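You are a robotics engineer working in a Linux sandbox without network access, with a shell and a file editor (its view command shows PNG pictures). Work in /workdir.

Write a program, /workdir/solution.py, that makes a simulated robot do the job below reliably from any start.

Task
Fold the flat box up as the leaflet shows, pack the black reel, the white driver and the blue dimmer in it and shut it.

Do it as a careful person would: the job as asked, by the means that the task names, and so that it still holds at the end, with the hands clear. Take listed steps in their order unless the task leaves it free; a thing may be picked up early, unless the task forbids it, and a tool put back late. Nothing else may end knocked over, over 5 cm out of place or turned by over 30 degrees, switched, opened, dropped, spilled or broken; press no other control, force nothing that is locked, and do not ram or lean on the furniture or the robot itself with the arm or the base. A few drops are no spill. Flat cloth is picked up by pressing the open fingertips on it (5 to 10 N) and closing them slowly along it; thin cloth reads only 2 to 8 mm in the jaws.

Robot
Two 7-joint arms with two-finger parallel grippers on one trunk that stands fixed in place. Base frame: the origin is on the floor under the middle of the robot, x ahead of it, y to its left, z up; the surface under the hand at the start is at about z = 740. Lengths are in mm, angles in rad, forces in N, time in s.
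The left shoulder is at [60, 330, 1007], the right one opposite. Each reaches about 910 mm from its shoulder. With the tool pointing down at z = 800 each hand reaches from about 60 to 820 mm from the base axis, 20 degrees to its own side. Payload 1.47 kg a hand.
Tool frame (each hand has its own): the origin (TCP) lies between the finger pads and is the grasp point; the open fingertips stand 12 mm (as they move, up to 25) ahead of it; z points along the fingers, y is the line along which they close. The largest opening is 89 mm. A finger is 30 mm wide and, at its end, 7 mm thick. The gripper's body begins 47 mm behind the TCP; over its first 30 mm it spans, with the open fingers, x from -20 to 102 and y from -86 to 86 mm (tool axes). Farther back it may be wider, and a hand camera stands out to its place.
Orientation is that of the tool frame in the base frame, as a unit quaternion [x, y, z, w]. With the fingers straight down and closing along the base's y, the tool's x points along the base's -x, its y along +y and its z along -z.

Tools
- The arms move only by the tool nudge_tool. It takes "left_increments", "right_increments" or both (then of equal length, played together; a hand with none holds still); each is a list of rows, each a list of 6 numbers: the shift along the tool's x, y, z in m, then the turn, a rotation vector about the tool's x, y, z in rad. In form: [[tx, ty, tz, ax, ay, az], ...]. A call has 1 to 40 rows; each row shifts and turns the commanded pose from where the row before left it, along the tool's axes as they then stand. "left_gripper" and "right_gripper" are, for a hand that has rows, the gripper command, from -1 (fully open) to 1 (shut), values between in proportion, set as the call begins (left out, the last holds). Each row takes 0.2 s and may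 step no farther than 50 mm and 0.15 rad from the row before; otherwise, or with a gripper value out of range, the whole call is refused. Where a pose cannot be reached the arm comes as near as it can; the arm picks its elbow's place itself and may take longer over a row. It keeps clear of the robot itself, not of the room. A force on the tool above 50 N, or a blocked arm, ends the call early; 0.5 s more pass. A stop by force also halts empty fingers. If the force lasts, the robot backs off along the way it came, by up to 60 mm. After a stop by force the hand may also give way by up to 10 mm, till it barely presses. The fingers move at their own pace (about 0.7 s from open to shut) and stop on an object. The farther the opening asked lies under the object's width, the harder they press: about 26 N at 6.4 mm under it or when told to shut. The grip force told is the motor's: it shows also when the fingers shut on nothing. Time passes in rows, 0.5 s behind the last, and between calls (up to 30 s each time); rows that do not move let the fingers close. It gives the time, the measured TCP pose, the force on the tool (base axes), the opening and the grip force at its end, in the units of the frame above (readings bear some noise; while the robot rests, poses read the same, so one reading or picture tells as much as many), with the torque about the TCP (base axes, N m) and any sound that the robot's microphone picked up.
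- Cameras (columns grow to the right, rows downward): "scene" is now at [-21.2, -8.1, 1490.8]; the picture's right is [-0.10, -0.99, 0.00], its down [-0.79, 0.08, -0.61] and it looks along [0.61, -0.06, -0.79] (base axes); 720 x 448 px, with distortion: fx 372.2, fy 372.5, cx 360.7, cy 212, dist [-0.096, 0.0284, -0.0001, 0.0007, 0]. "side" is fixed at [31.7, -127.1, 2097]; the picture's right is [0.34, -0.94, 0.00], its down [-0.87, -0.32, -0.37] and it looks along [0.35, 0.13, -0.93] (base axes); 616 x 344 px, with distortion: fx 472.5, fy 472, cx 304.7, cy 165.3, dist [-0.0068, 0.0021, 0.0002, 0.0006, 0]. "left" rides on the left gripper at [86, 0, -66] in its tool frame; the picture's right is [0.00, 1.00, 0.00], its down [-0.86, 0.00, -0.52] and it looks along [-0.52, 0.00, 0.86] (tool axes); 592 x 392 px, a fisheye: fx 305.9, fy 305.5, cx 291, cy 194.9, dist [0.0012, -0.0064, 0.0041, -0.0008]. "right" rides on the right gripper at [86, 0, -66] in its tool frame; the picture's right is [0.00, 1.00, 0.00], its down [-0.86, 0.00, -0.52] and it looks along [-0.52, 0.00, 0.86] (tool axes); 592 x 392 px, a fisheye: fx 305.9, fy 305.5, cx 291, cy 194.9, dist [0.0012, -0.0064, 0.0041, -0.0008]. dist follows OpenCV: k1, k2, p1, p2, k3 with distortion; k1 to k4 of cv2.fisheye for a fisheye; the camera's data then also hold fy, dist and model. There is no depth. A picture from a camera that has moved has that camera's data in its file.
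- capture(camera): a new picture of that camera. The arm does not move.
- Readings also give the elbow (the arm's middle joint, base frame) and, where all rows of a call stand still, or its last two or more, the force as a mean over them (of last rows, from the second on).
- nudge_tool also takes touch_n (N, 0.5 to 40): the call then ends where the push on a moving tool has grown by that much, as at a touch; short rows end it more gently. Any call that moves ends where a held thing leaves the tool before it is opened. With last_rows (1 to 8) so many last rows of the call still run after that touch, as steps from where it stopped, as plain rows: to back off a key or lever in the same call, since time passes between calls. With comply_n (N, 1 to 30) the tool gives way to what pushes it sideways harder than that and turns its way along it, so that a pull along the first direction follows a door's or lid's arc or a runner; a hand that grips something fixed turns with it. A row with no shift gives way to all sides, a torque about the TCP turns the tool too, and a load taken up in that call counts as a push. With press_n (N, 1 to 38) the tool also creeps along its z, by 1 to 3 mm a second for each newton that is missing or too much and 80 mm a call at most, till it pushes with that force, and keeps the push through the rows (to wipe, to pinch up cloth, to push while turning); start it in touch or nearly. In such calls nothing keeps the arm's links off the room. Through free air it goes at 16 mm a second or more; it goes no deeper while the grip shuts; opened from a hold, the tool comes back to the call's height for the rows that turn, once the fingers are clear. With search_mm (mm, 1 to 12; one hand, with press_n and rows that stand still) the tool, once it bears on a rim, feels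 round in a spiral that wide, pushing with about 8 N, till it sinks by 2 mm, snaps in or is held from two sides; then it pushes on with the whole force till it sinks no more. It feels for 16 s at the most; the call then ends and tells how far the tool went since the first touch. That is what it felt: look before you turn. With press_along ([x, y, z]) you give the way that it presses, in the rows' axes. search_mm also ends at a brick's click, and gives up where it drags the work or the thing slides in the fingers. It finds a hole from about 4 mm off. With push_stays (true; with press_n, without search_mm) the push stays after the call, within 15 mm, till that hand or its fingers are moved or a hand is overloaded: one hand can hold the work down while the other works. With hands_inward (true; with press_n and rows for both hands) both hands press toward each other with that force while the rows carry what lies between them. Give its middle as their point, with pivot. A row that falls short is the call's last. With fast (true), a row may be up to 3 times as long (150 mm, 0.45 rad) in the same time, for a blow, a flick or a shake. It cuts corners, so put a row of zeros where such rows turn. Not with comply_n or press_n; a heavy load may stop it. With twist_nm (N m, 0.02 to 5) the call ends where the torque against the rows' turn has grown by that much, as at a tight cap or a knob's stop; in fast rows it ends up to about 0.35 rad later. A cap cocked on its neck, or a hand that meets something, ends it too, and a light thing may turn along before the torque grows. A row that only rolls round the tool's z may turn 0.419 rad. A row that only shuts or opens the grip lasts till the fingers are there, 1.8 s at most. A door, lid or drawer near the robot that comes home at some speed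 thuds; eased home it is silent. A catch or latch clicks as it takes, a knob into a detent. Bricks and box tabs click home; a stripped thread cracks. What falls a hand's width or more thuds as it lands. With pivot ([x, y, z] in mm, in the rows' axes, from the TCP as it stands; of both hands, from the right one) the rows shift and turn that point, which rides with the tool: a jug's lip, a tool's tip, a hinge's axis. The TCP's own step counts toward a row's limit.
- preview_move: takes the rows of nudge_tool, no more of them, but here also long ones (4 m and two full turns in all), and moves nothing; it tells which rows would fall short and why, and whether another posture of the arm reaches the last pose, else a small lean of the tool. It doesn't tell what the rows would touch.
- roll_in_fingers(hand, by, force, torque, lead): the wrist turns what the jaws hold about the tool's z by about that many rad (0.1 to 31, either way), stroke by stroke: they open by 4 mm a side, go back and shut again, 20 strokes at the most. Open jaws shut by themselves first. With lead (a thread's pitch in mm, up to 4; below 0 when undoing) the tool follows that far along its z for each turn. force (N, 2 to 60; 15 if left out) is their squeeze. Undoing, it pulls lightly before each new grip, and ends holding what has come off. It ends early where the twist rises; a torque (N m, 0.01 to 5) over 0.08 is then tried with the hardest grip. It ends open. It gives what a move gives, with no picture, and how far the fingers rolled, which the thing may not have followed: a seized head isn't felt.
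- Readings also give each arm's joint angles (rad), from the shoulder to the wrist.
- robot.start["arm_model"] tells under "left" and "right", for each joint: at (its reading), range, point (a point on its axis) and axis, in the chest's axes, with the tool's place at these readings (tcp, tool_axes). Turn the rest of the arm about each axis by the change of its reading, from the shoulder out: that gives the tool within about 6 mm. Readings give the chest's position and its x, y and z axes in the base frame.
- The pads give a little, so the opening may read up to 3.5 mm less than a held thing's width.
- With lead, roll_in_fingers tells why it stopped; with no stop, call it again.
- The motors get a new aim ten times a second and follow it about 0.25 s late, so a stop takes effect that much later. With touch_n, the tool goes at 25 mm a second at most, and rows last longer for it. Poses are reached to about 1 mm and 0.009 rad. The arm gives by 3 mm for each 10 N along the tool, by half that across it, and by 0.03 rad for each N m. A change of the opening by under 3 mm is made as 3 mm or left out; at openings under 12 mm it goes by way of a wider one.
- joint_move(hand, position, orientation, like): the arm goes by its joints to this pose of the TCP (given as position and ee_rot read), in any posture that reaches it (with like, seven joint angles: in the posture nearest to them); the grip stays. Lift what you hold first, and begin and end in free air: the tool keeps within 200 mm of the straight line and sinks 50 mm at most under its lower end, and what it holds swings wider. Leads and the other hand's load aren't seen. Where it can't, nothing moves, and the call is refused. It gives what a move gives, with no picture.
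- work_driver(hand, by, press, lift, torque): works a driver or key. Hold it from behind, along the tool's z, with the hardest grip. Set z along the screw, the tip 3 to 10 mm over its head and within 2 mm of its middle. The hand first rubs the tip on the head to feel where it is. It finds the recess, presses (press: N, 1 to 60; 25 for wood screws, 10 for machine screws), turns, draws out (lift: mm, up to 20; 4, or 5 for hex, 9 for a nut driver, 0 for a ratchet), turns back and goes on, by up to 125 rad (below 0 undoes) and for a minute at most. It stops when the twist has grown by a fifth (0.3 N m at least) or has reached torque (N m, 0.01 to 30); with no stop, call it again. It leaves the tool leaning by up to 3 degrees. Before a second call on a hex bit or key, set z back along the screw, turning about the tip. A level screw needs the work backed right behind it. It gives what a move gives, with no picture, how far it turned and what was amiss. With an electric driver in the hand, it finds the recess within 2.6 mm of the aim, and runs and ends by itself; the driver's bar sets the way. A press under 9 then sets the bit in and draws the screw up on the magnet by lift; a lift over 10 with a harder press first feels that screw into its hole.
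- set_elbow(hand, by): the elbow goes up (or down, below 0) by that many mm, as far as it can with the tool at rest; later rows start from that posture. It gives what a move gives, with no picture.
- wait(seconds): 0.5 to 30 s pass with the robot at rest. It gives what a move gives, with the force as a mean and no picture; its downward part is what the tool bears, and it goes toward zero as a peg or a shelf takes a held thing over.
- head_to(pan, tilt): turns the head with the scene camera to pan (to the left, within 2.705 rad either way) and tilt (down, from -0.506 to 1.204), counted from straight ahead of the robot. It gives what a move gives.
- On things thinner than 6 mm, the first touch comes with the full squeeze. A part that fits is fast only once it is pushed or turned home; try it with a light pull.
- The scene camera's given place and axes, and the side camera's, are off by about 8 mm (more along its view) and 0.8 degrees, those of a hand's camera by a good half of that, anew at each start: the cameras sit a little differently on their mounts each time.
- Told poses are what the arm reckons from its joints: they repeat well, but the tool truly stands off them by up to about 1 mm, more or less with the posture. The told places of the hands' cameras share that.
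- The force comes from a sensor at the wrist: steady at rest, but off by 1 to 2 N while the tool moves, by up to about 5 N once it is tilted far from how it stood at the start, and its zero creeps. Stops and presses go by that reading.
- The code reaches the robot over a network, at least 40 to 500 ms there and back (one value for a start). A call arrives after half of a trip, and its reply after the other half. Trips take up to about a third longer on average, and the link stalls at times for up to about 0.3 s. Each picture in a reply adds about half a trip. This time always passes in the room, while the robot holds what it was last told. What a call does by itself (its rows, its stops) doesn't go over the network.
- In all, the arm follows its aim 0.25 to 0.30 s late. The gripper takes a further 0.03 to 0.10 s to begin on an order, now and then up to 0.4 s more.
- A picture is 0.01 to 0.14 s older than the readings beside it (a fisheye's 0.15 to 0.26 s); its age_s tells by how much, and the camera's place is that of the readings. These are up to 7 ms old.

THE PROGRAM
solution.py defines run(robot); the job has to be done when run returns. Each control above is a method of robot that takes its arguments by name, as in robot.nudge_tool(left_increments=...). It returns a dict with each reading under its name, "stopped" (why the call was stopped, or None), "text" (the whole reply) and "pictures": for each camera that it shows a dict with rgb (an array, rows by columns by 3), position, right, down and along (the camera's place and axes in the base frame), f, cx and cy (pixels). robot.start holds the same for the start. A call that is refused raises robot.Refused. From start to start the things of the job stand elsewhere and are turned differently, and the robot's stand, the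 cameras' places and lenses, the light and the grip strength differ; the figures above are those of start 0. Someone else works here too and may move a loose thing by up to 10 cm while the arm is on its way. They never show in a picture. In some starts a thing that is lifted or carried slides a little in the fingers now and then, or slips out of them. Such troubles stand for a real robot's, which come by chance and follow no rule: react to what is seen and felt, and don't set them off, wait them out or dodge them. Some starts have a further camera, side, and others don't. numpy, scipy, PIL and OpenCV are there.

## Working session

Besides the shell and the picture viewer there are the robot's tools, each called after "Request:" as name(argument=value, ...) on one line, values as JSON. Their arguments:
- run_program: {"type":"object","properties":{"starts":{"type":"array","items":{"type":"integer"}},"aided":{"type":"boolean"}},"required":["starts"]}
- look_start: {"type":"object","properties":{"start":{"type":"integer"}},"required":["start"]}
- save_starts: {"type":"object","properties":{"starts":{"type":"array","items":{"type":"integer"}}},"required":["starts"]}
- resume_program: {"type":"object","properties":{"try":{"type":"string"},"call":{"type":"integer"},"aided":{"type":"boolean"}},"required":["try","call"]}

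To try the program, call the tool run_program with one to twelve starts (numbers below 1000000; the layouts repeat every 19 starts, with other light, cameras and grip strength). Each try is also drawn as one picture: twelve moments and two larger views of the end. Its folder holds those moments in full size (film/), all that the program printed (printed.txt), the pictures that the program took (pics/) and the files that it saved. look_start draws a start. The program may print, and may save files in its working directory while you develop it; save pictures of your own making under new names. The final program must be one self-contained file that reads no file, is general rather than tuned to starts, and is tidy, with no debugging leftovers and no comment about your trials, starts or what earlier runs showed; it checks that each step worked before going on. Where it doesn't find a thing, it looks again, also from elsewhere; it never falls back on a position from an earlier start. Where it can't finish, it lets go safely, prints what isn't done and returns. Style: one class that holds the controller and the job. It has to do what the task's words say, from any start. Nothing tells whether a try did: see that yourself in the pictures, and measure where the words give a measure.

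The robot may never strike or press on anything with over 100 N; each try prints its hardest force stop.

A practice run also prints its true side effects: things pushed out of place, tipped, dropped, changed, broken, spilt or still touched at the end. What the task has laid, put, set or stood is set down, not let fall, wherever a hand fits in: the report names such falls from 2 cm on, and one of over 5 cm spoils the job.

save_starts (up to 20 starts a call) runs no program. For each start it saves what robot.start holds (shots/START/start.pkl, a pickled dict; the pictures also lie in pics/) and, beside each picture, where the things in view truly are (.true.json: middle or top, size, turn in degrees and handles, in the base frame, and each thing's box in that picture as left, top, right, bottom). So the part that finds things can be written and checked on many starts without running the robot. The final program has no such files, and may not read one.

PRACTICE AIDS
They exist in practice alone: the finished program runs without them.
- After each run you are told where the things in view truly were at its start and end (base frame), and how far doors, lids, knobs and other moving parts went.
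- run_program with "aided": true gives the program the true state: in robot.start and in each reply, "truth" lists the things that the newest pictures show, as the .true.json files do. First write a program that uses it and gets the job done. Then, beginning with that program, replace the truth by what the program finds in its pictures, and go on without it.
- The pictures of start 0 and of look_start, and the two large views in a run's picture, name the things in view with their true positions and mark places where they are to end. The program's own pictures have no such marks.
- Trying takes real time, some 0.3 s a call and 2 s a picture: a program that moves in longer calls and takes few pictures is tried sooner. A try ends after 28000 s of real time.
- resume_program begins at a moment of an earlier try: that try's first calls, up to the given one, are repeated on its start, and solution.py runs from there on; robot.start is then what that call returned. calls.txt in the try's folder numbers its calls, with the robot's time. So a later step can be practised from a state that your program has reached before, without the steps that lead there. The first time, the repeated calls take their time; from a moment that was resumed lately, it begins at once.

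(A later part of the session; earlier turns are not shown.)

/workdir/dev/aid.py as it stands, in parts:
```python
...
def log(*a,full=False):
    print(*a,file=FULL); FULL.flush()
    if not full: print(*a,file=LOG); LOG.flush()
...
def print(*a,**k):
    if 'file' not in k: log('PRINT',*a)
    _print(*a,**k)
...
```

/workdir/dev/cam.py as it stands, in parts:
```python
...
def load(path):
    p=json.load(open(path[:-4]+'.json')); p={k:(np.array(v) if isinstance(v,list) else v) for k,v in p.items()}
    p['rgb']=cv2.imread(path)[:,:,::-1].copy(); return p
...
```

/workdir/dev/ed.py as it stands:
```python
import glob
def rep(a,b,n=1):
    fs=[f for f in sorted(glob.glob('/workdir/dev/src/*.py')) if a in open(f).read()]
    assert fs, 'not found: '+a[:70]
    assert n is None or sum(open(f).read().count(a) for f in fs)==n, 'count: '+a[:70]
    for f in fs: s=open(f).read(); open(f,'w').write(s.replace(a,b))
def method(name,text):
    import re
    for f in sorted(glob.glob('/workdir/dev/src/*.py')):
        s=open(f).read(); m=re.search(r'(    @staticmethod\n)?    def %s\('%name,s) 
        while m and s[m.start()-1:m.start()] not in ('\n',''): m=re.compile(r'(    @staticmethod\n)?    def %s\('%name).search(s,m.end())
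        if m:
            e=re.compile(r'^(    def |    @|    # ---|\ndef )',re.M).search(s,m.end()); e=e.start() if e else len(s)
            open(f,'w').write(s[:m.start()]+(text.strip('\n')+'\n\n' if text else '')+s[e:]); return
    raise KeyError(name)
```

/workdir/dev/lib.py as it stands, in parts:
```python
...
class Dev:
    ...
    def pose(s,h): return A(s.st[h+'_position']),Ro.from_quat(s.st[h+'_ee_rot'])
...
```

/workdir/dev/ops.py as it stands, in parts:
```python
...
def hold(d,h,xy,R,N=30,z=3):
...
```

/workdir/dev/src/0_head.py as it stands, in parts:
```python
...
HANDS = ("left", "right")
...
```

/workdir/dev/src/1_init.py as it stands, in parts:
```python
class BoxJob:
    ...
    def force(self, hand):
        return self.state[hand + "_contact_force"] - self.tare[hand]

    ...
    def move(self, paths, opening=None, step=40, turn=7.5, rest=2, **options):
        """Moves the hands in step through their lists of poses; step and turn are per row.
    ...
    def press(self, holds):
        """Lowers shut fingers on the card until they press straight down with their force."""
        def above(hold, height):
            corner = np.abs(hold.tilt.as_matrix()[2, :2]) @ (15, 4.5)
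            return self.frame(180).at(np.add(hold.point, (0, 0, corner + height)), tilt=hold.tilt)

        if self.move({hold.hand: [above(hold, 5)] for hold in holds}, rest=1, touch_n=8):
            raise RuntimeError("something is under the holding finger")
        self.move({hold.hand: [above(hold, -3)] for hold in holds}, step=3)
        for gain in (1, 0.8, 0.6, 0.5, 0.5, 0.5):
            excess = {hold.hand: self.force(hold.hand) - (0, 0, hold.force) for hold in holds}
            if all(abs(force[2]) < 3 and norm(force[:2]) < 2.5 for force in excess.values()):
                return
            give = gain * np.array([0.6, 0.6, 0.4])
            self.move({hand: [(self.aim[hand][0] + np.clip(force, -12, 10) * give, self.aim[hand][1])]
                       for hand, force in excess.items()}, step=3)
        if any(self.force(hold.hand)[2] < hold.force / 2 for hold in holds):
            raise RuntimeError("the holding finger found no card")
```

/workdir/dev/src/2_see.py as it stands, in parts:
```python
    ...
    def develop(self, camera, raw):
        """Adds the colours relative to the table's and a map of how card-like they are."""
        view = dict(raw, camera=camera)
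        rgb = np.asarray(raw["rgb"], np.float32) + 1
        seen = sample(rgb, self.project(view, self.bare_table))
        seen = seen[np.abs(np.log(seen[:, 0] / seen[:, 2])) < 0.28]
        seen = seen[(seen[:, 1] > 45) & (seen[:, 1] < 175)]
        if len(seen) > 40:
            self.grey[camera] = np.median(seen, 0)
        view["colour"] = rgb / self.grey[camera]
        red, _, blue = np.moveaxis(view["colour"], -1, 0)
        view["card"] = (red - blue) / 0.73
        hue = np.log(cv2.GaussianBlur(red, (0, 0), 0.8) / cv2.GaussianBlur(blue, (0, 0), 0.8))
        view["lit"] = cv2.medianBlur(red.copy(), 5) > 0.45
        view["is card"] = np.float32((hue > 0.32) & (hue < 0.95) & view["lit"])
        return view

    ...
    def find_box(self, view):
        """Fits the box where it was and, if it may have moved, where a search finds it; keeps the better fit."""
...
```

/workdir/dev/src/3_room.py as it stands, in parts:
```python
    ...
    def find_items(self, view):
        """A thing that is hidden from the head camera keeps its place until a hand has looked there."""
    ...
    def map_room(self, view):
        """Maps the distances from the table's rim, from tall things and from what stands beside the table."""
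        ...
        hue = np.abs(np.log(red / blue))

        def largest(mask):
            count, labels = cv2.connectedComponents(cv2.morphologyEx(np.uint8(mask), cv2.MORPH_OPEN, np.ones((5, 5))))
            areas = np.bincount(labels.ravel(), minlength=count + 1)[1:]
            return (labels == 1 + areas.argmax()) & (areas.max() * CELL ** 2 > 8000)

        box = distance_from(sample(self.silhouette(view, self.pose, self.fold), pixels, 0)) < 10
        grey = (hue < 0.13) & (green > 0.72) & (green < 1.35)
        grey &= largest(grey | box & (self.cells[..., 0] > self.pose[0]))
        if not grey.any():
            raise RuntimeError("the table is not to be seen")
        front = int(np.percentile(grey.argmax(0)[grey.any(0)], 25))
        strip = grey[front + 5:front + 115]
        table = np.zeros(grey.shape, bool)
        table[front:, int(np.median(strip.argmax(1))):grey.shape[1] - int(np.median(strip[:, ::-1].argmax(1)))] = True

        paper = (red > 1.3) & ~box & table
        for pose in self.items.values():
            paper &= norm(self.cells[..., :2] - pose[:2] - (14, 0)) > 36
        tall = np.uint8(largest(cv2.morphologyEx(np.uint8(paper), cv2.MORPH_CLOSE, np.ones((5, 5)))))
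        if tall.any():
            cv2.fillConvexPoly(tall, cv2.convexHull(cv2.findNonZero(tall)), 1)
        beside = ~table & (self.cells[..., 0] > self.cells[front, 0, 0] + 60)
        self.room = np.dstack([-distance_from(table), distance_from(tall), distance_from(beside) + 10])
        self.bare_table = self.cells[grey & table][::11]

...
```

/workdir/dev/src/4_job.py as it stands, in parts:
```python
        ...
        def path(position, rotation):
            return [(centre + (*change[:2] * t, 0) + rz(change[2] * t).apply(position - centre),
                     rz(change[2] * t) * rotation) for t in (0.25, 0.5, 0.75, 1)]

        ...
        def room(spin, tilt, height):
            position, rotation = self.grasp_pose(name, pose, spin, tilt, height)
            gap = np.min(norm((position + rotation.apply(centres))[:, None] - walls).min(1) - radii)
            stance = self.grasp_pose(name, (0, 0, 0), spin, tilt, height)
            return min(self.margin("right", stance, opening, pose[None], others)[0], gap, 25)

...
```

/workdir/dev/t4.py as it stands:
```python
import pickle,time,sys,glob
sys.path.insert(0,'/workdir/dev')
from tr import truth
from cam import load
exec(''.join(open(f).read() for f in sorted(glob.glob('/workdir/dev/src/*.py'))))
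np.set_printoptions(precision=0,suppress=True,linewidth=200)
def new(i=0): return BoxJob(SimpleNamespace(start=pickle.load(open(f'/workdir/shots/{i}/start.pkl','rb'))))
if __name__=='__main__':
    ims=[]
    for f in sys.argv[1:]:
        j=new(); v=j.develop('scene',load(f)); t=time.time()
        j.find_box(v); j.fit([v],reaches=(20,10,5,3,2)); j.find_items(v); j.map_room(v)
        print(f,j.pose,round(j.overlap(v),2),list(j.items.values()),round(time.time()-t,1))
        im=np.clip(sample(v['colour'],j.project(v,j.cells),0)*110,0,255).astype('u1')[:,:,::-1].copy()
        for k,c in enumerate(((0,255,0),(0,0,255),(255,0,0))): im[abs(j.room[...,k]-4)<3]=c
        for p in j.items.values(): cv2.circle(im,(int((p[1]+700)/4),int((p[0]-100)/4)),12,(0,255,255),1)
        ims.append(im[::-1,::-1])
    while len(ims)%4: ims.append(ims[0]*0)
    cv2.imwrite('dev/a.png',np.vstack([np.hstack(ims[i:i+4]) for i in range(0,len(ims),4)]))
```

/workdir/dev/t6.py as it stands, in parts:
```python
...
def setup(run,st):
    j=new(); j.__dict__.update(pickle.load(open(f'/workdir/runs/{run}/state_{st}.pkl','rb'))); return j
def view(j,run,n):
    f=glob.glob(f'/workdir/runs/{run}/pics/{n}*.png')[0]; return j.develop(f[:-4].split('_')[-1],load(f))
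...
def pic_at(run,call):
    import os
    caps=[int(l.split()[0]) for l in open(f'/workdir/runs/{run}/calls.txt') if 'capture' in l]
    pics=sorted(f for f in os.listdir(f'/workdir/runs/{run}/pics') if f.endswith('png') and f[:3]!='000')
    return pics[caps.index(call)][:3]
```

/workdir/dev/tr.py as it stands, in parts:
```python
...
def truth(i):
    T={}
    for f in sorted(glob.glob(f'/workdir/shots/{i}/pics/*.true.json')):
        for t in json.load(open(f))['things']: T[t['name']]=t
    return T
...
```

View /workdir/dev/a.png

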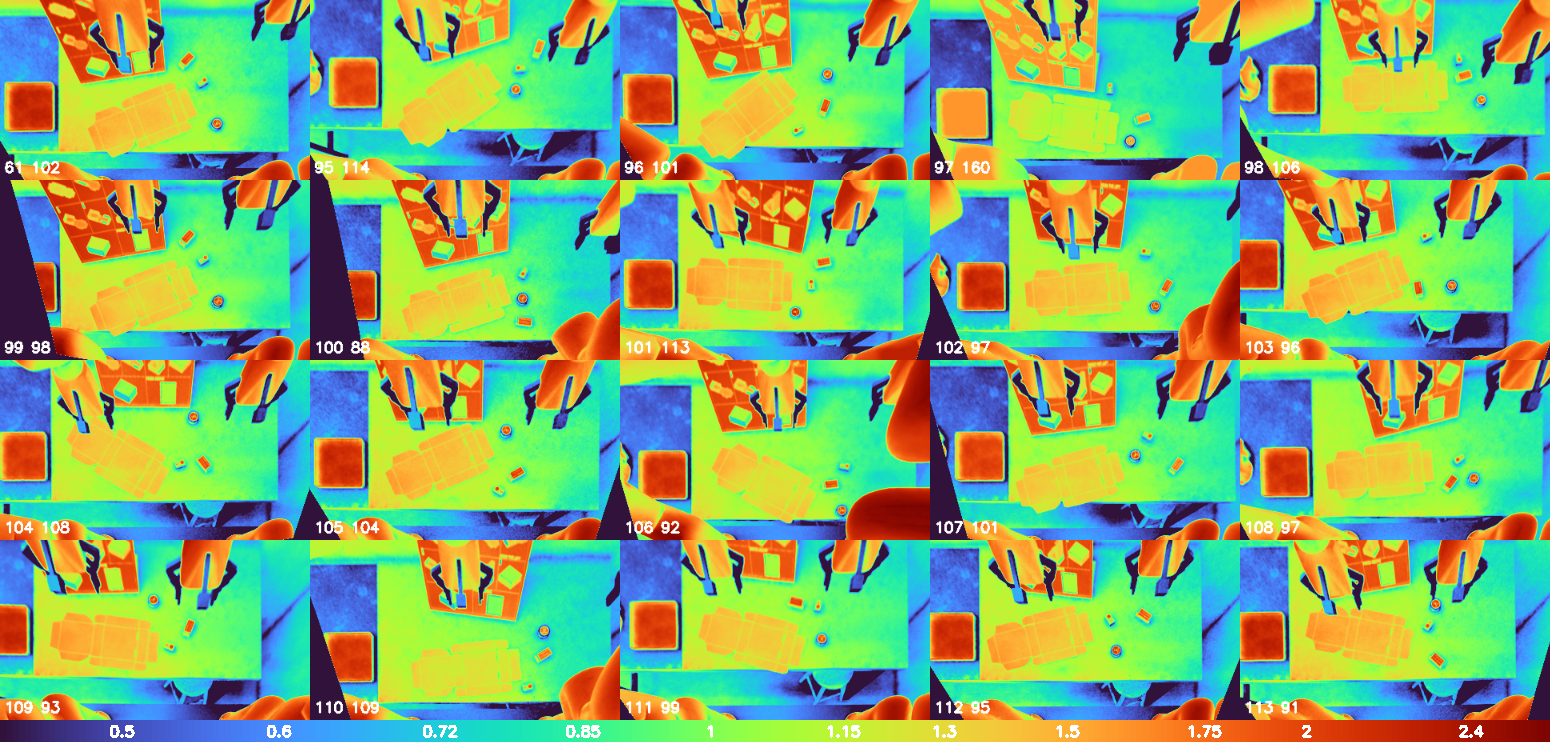

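```bash
cd /workdir && cat > /tmp/e.py <<'EOF'
exec(open('/workdir/dev/ed.py').read())
rep('''        grey = (hue < 0.13) & (green > 0.72) & (green < 1.35)
''','''        grey = (hue < 0.13) & (green > 0.68) & (green < 1.4)
''')
rep('''        strip = grey[front + 5:front + 115]
        table = np.zeros(grey.shape, bool)
        table[front:, int(np.median(strip.argmax(1))):grey.shape[1] - int(np.median(strip[:, ::-1].argmax(1)))] = True

        paper = (red > 1.3) & ~box & table
''','''        strip = np.ma.array(np.log(green), mask=box)[front + 5:front + 115]
        rims = np.flatnonzero(np.abs(np.ma.median(strip[:, 4:] - strip[:, :-4], 0).filled(0)) > 0.05) + 2
        y = self.cells[0, :, 1]
        right, left = rims[y[rims] < self.pose[1] - 100], rims[y[rims] > self.pose[1] + 100]
        table = np.zeros(grey.shape, bool)
        table[front:, right.max(initial=0):left.min(initial=len(y))] = True
        bare = grey & table & (self.cells[..., 0] < 750) & (np.abs(y) < 500)

        light = np.polyval(np.polyfit(self.cells[bare][:, 1], green[bare], 1), y)
        paper = (red > 1.28 * light) & ~box & table
''')
rep('''        self.bare_table = self.cells[grey & table][::11]''','''        self.bare_table = self.cells[bare][::7]''')
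rep('(seen[:, 1] < 175)','(seen[:, 1] < 205)')
rep('''        for gain in (1, 0.8, 0.6, 0.5, 0.5, 0.5):
            excess = {hold.hand: self.force(hold.hand) - (0, 0, hold.force) for hold in holds}
''','''        give, excess = {hand: np.array([0.6, 0.6, 0.4]) for hand in HANDS}, dict.fromkeys(HANDS, np.zeros(3))
        for _ in range(8):
            before, excess = excess, {hold.hand: self.force(hold.hand) - (0, 0, hold.force) for hold in holds}
''')
rep('''            give = gain * np.array([0.6, 0.6, 0.4])
            self.move({hand: [(self.aim[hand][0] + np.clip(force, -12, 10) * give, self.aim[hand][1])]
''','''            for hand, force in excess.items():
                give[hand] *= 0.6 if force @ before[hand] < 0 else 1
            self.move({hand: [(self.aim[hand][0] + np.clip(force, -12, 10) * give[hand], self.aim[hand][1])]
''')
EOF
python3 /tmp/e.py; cat > /tmp/a.py <<'EOF'
import sys,os,re; sys.path.insert(0,'/workdir/dev')
from t6 import *
from tr import truth
for k in [61]+list(range(95,114))+list(range(19)):
    j=new(k); t=truth(k)['flat box']; j.pose=np.r_[t['centre'][:2],t['yaw']]*1.
    o=[]
    for _ in range(3):
        v=j.develop('scene',load(f'/workdir/shots/{k}/pics/000_scene.png')); j.find_items(v); j.map_room(v)
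        c=j.cells[j.room[...,0]>0]; l=j.cells[j.room[...,1]<0]; o.append((int(j.grey['scene'][1]),int(c[:,0].min()),int(c[:,1].min()),int(c[:,1].max()),int(l[:,0].min()) if len(l) else 0))
    print(k,k%19,o[0],o[2] if o[2][1:]!=o[0][1:] else o[2][0],end=' | ')
print()
for run in ('050_start61','050_start60'):
    j=setup(run,0); sts=sorted(int(f.split('_')[-1][:-4]) for f in glob.glob(f'/workdir/runs/{run}/state_*')); res=set()
    calls=[int(l.split()[0]) for l in open(f'/workdir/runs/{run}/full.txt') if ' survey ' in l]
    for c in calls:
        st=min([s for s in sts if s>=c-6] or sts[-1:]); d=pickle.load(open(f'/workdir/runs/{run}/state_{st}.pkl','rb'))
        if d['pose'] is None: continue
        j.pose,j.fold,j.mount=d['pose'],d['fold'],d['mount']
        v=view(j,run,pic_at(run,c)); j.find_box(v); j.find_items(v); j.map_room(v)
        c=j.cells[j.room[...,0]>0]; l=j.cells[j.room[...,1]<0]; res.add((int(j.grey['scene'][1]),int(c[:,0].min()),int(c[:,1].min()),int(c[:,1].max()),int(l[:,0].min()) if len(l) else 0))
    print(run,sorted(res))
EOF
python3 /tmp/a.py
```

```text
61 4 (102, 248, -584, 176, 624) 98 | 95 0 (114, 360, -652, 460, 732) 111 | 96 1 (102, 272, -4, 536, 608) 110 | 97 2 (182, 252, -604, 176, 868) 184 | 98 3 (106, 332, -360, 420, 704) (108, 336, -360, 420, 704) | 99 4 (98, 256, -592, 176, 632) 94 | 100 5 (88, 204, -644, 472, 564) 84 | 101 6 (113, 256, -560, 340, 632) 111 | 102 7 (97, 248, -700, 148, 660) (91, 252, -700, 144, 660) | 103 8 (96, 352, -504, 604, 648) 94 | 104 9 (107, 300, -532, 568, 764) 107 | 105 10 (104, 256, -588, 268, 696) 102 | 106 11 (92, 208, -700, 468, 640) 91 | 107 12 (101, 300, -668, 436, 624) 98 | 108 13 (97, 220, -656, 460, 612) 98 | 109 14 (93, 316, -448, 652, 756) 93 | 110 15 (110, 196, -644, 488, 596) 109 | 111 16 (98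, 356, -580, 232, 792) 94 | 112 17 (95, 300, -500, 364, 708) 93 | 113 18 (91, 304, -96, 272, 740) 100 | 0 0 (129, 360, -656, 216, 704) 122 | 1 1 (102, 256, 4, 532, 580) 114 | 2 2 (90, 200, -24, 480, 532) 107 | 3 3 (92, 356, -700, 140, 748) 82 | 4 4 (94, 244, -700, 540, 588) 91 | 5 5 (99, 220, -596, 496, 584) 98 | 6 6 (93, 256, -584, 544, 648) 93 | 7 7 (99, 252, -684, 412, 664) 99 | 8 8 (102, 352, 112, 360, 672) (113, 348, 112, 360, 672) | 9 9 (104, 296, -524, 584, 768) 104 | 10 10 (96, 264, -580, 552, 684) 97 | 11 11 (106, 200, -636, 468, 632) 105 | 12 12 (103, 296, -664, 424, 636) 101 | 13 13 (92, 196, -608, 500, 584) 93 | 14 14 (105, 316, -512, 628, 748) 104 | 15 15 (101, 212, -640, 480, 608) 99 | 16 16 (84, 356, -564, 336, 740) 82 | 17 17 (106, 320, -544, 564, 740) 105 | 18 18 (97, 296, -540, 552, 696) (97, 300, -540, 552, 696) | 
050_start61 [(96, 252, -580, 172, 628), (97, 252, -580, 172, 628), (102, 252, -580, 172, 628)]
050_start60 [(178, 356, -680, 420, 724), (181, 356, -680, 420, 724), (181, 356, -136, 420, 724), (182, 100, -700, 716, 724), (182, 100, -692, 716, 724), (182, 356, -680, 420, 724), (182, 356, -676, 420, 724), (182, 356, -136, 420, 724), (183, 100, -700, 716, 724), (184, 100, -700, 716, 724), (186, 100, -132, 716, 724), (187, 100, -700, 348, 724), (187, 100, -132, 712, 724), (187, 100, -132, 716, 724), (187, 100, -132, 848, 724), (187, 100, -128, 712, 724), (188, 100, -132, 716, 724), (190, 100, -136, 716, 724)]
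```

```bash
cd /workdir; grep -E " (survey|measure_lid|look_down) " runs/050_start60/full.txt | awk '{printf "%s %s, ",$1,$2}' | tail -c 520; cat > /tmp/a.py <<'EOF'
import sys,os,re; sys.path.insert(0,'/workdir/dev')
from t6 import *
run='050_start60'
calls=[int(l.split()[0]) for l in open(f'/workdir/runs/{run}/full.txt') if ' survey ' in l or ' measure_lid ' in l]
ims=[cv2.imread(glob.glob(f'/workdir/runs/{run}/pics/{pic_at(run,c)}*.png')[0]) for c in (calls[0],[c for c in calls if c<525][-1])]
print([(n,np.round(g)) for n,g in pickle.load(open(f'/workdir/runs/{run}/state_492.pkl','rb'))['grey'].items()])
cv2.imwrite('/workdir/dev/a.png',np.hstack(ims))
EOF
python3 /tmp/a.py
```

```text
0 survey, 192 survey, 194 look_down, 196 survey, 250 look_down, 252 survey, 279 survey, 281 look_down, 283 survey, 304 survey, 306 look_down, 308 survey, 318 survey, 345 survey, 347 look_down, 349 survey, 373 survey, 375 look_down, 377 survey, 398 survey, 400 look_down, 402 survey, 426 measure_lid, 428 look_down, 430 survey, 448 survey, 450 look_down, 452 survey, 469 survey, 471 look_down, 473 survey, 490 survey, 492 look_down, 494 survey, 523 measure_lid, 525 look_down, 527 survey, 534 measure_lid, 536 look_down, [('scene', array([153., 163., 164.], dtype=float32)), ('left', array([113., 116., 116.], dtype=float32)), ('right', array([86., 91., 91.], dtype=float32))]
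```

View /workdir/dev/a.png

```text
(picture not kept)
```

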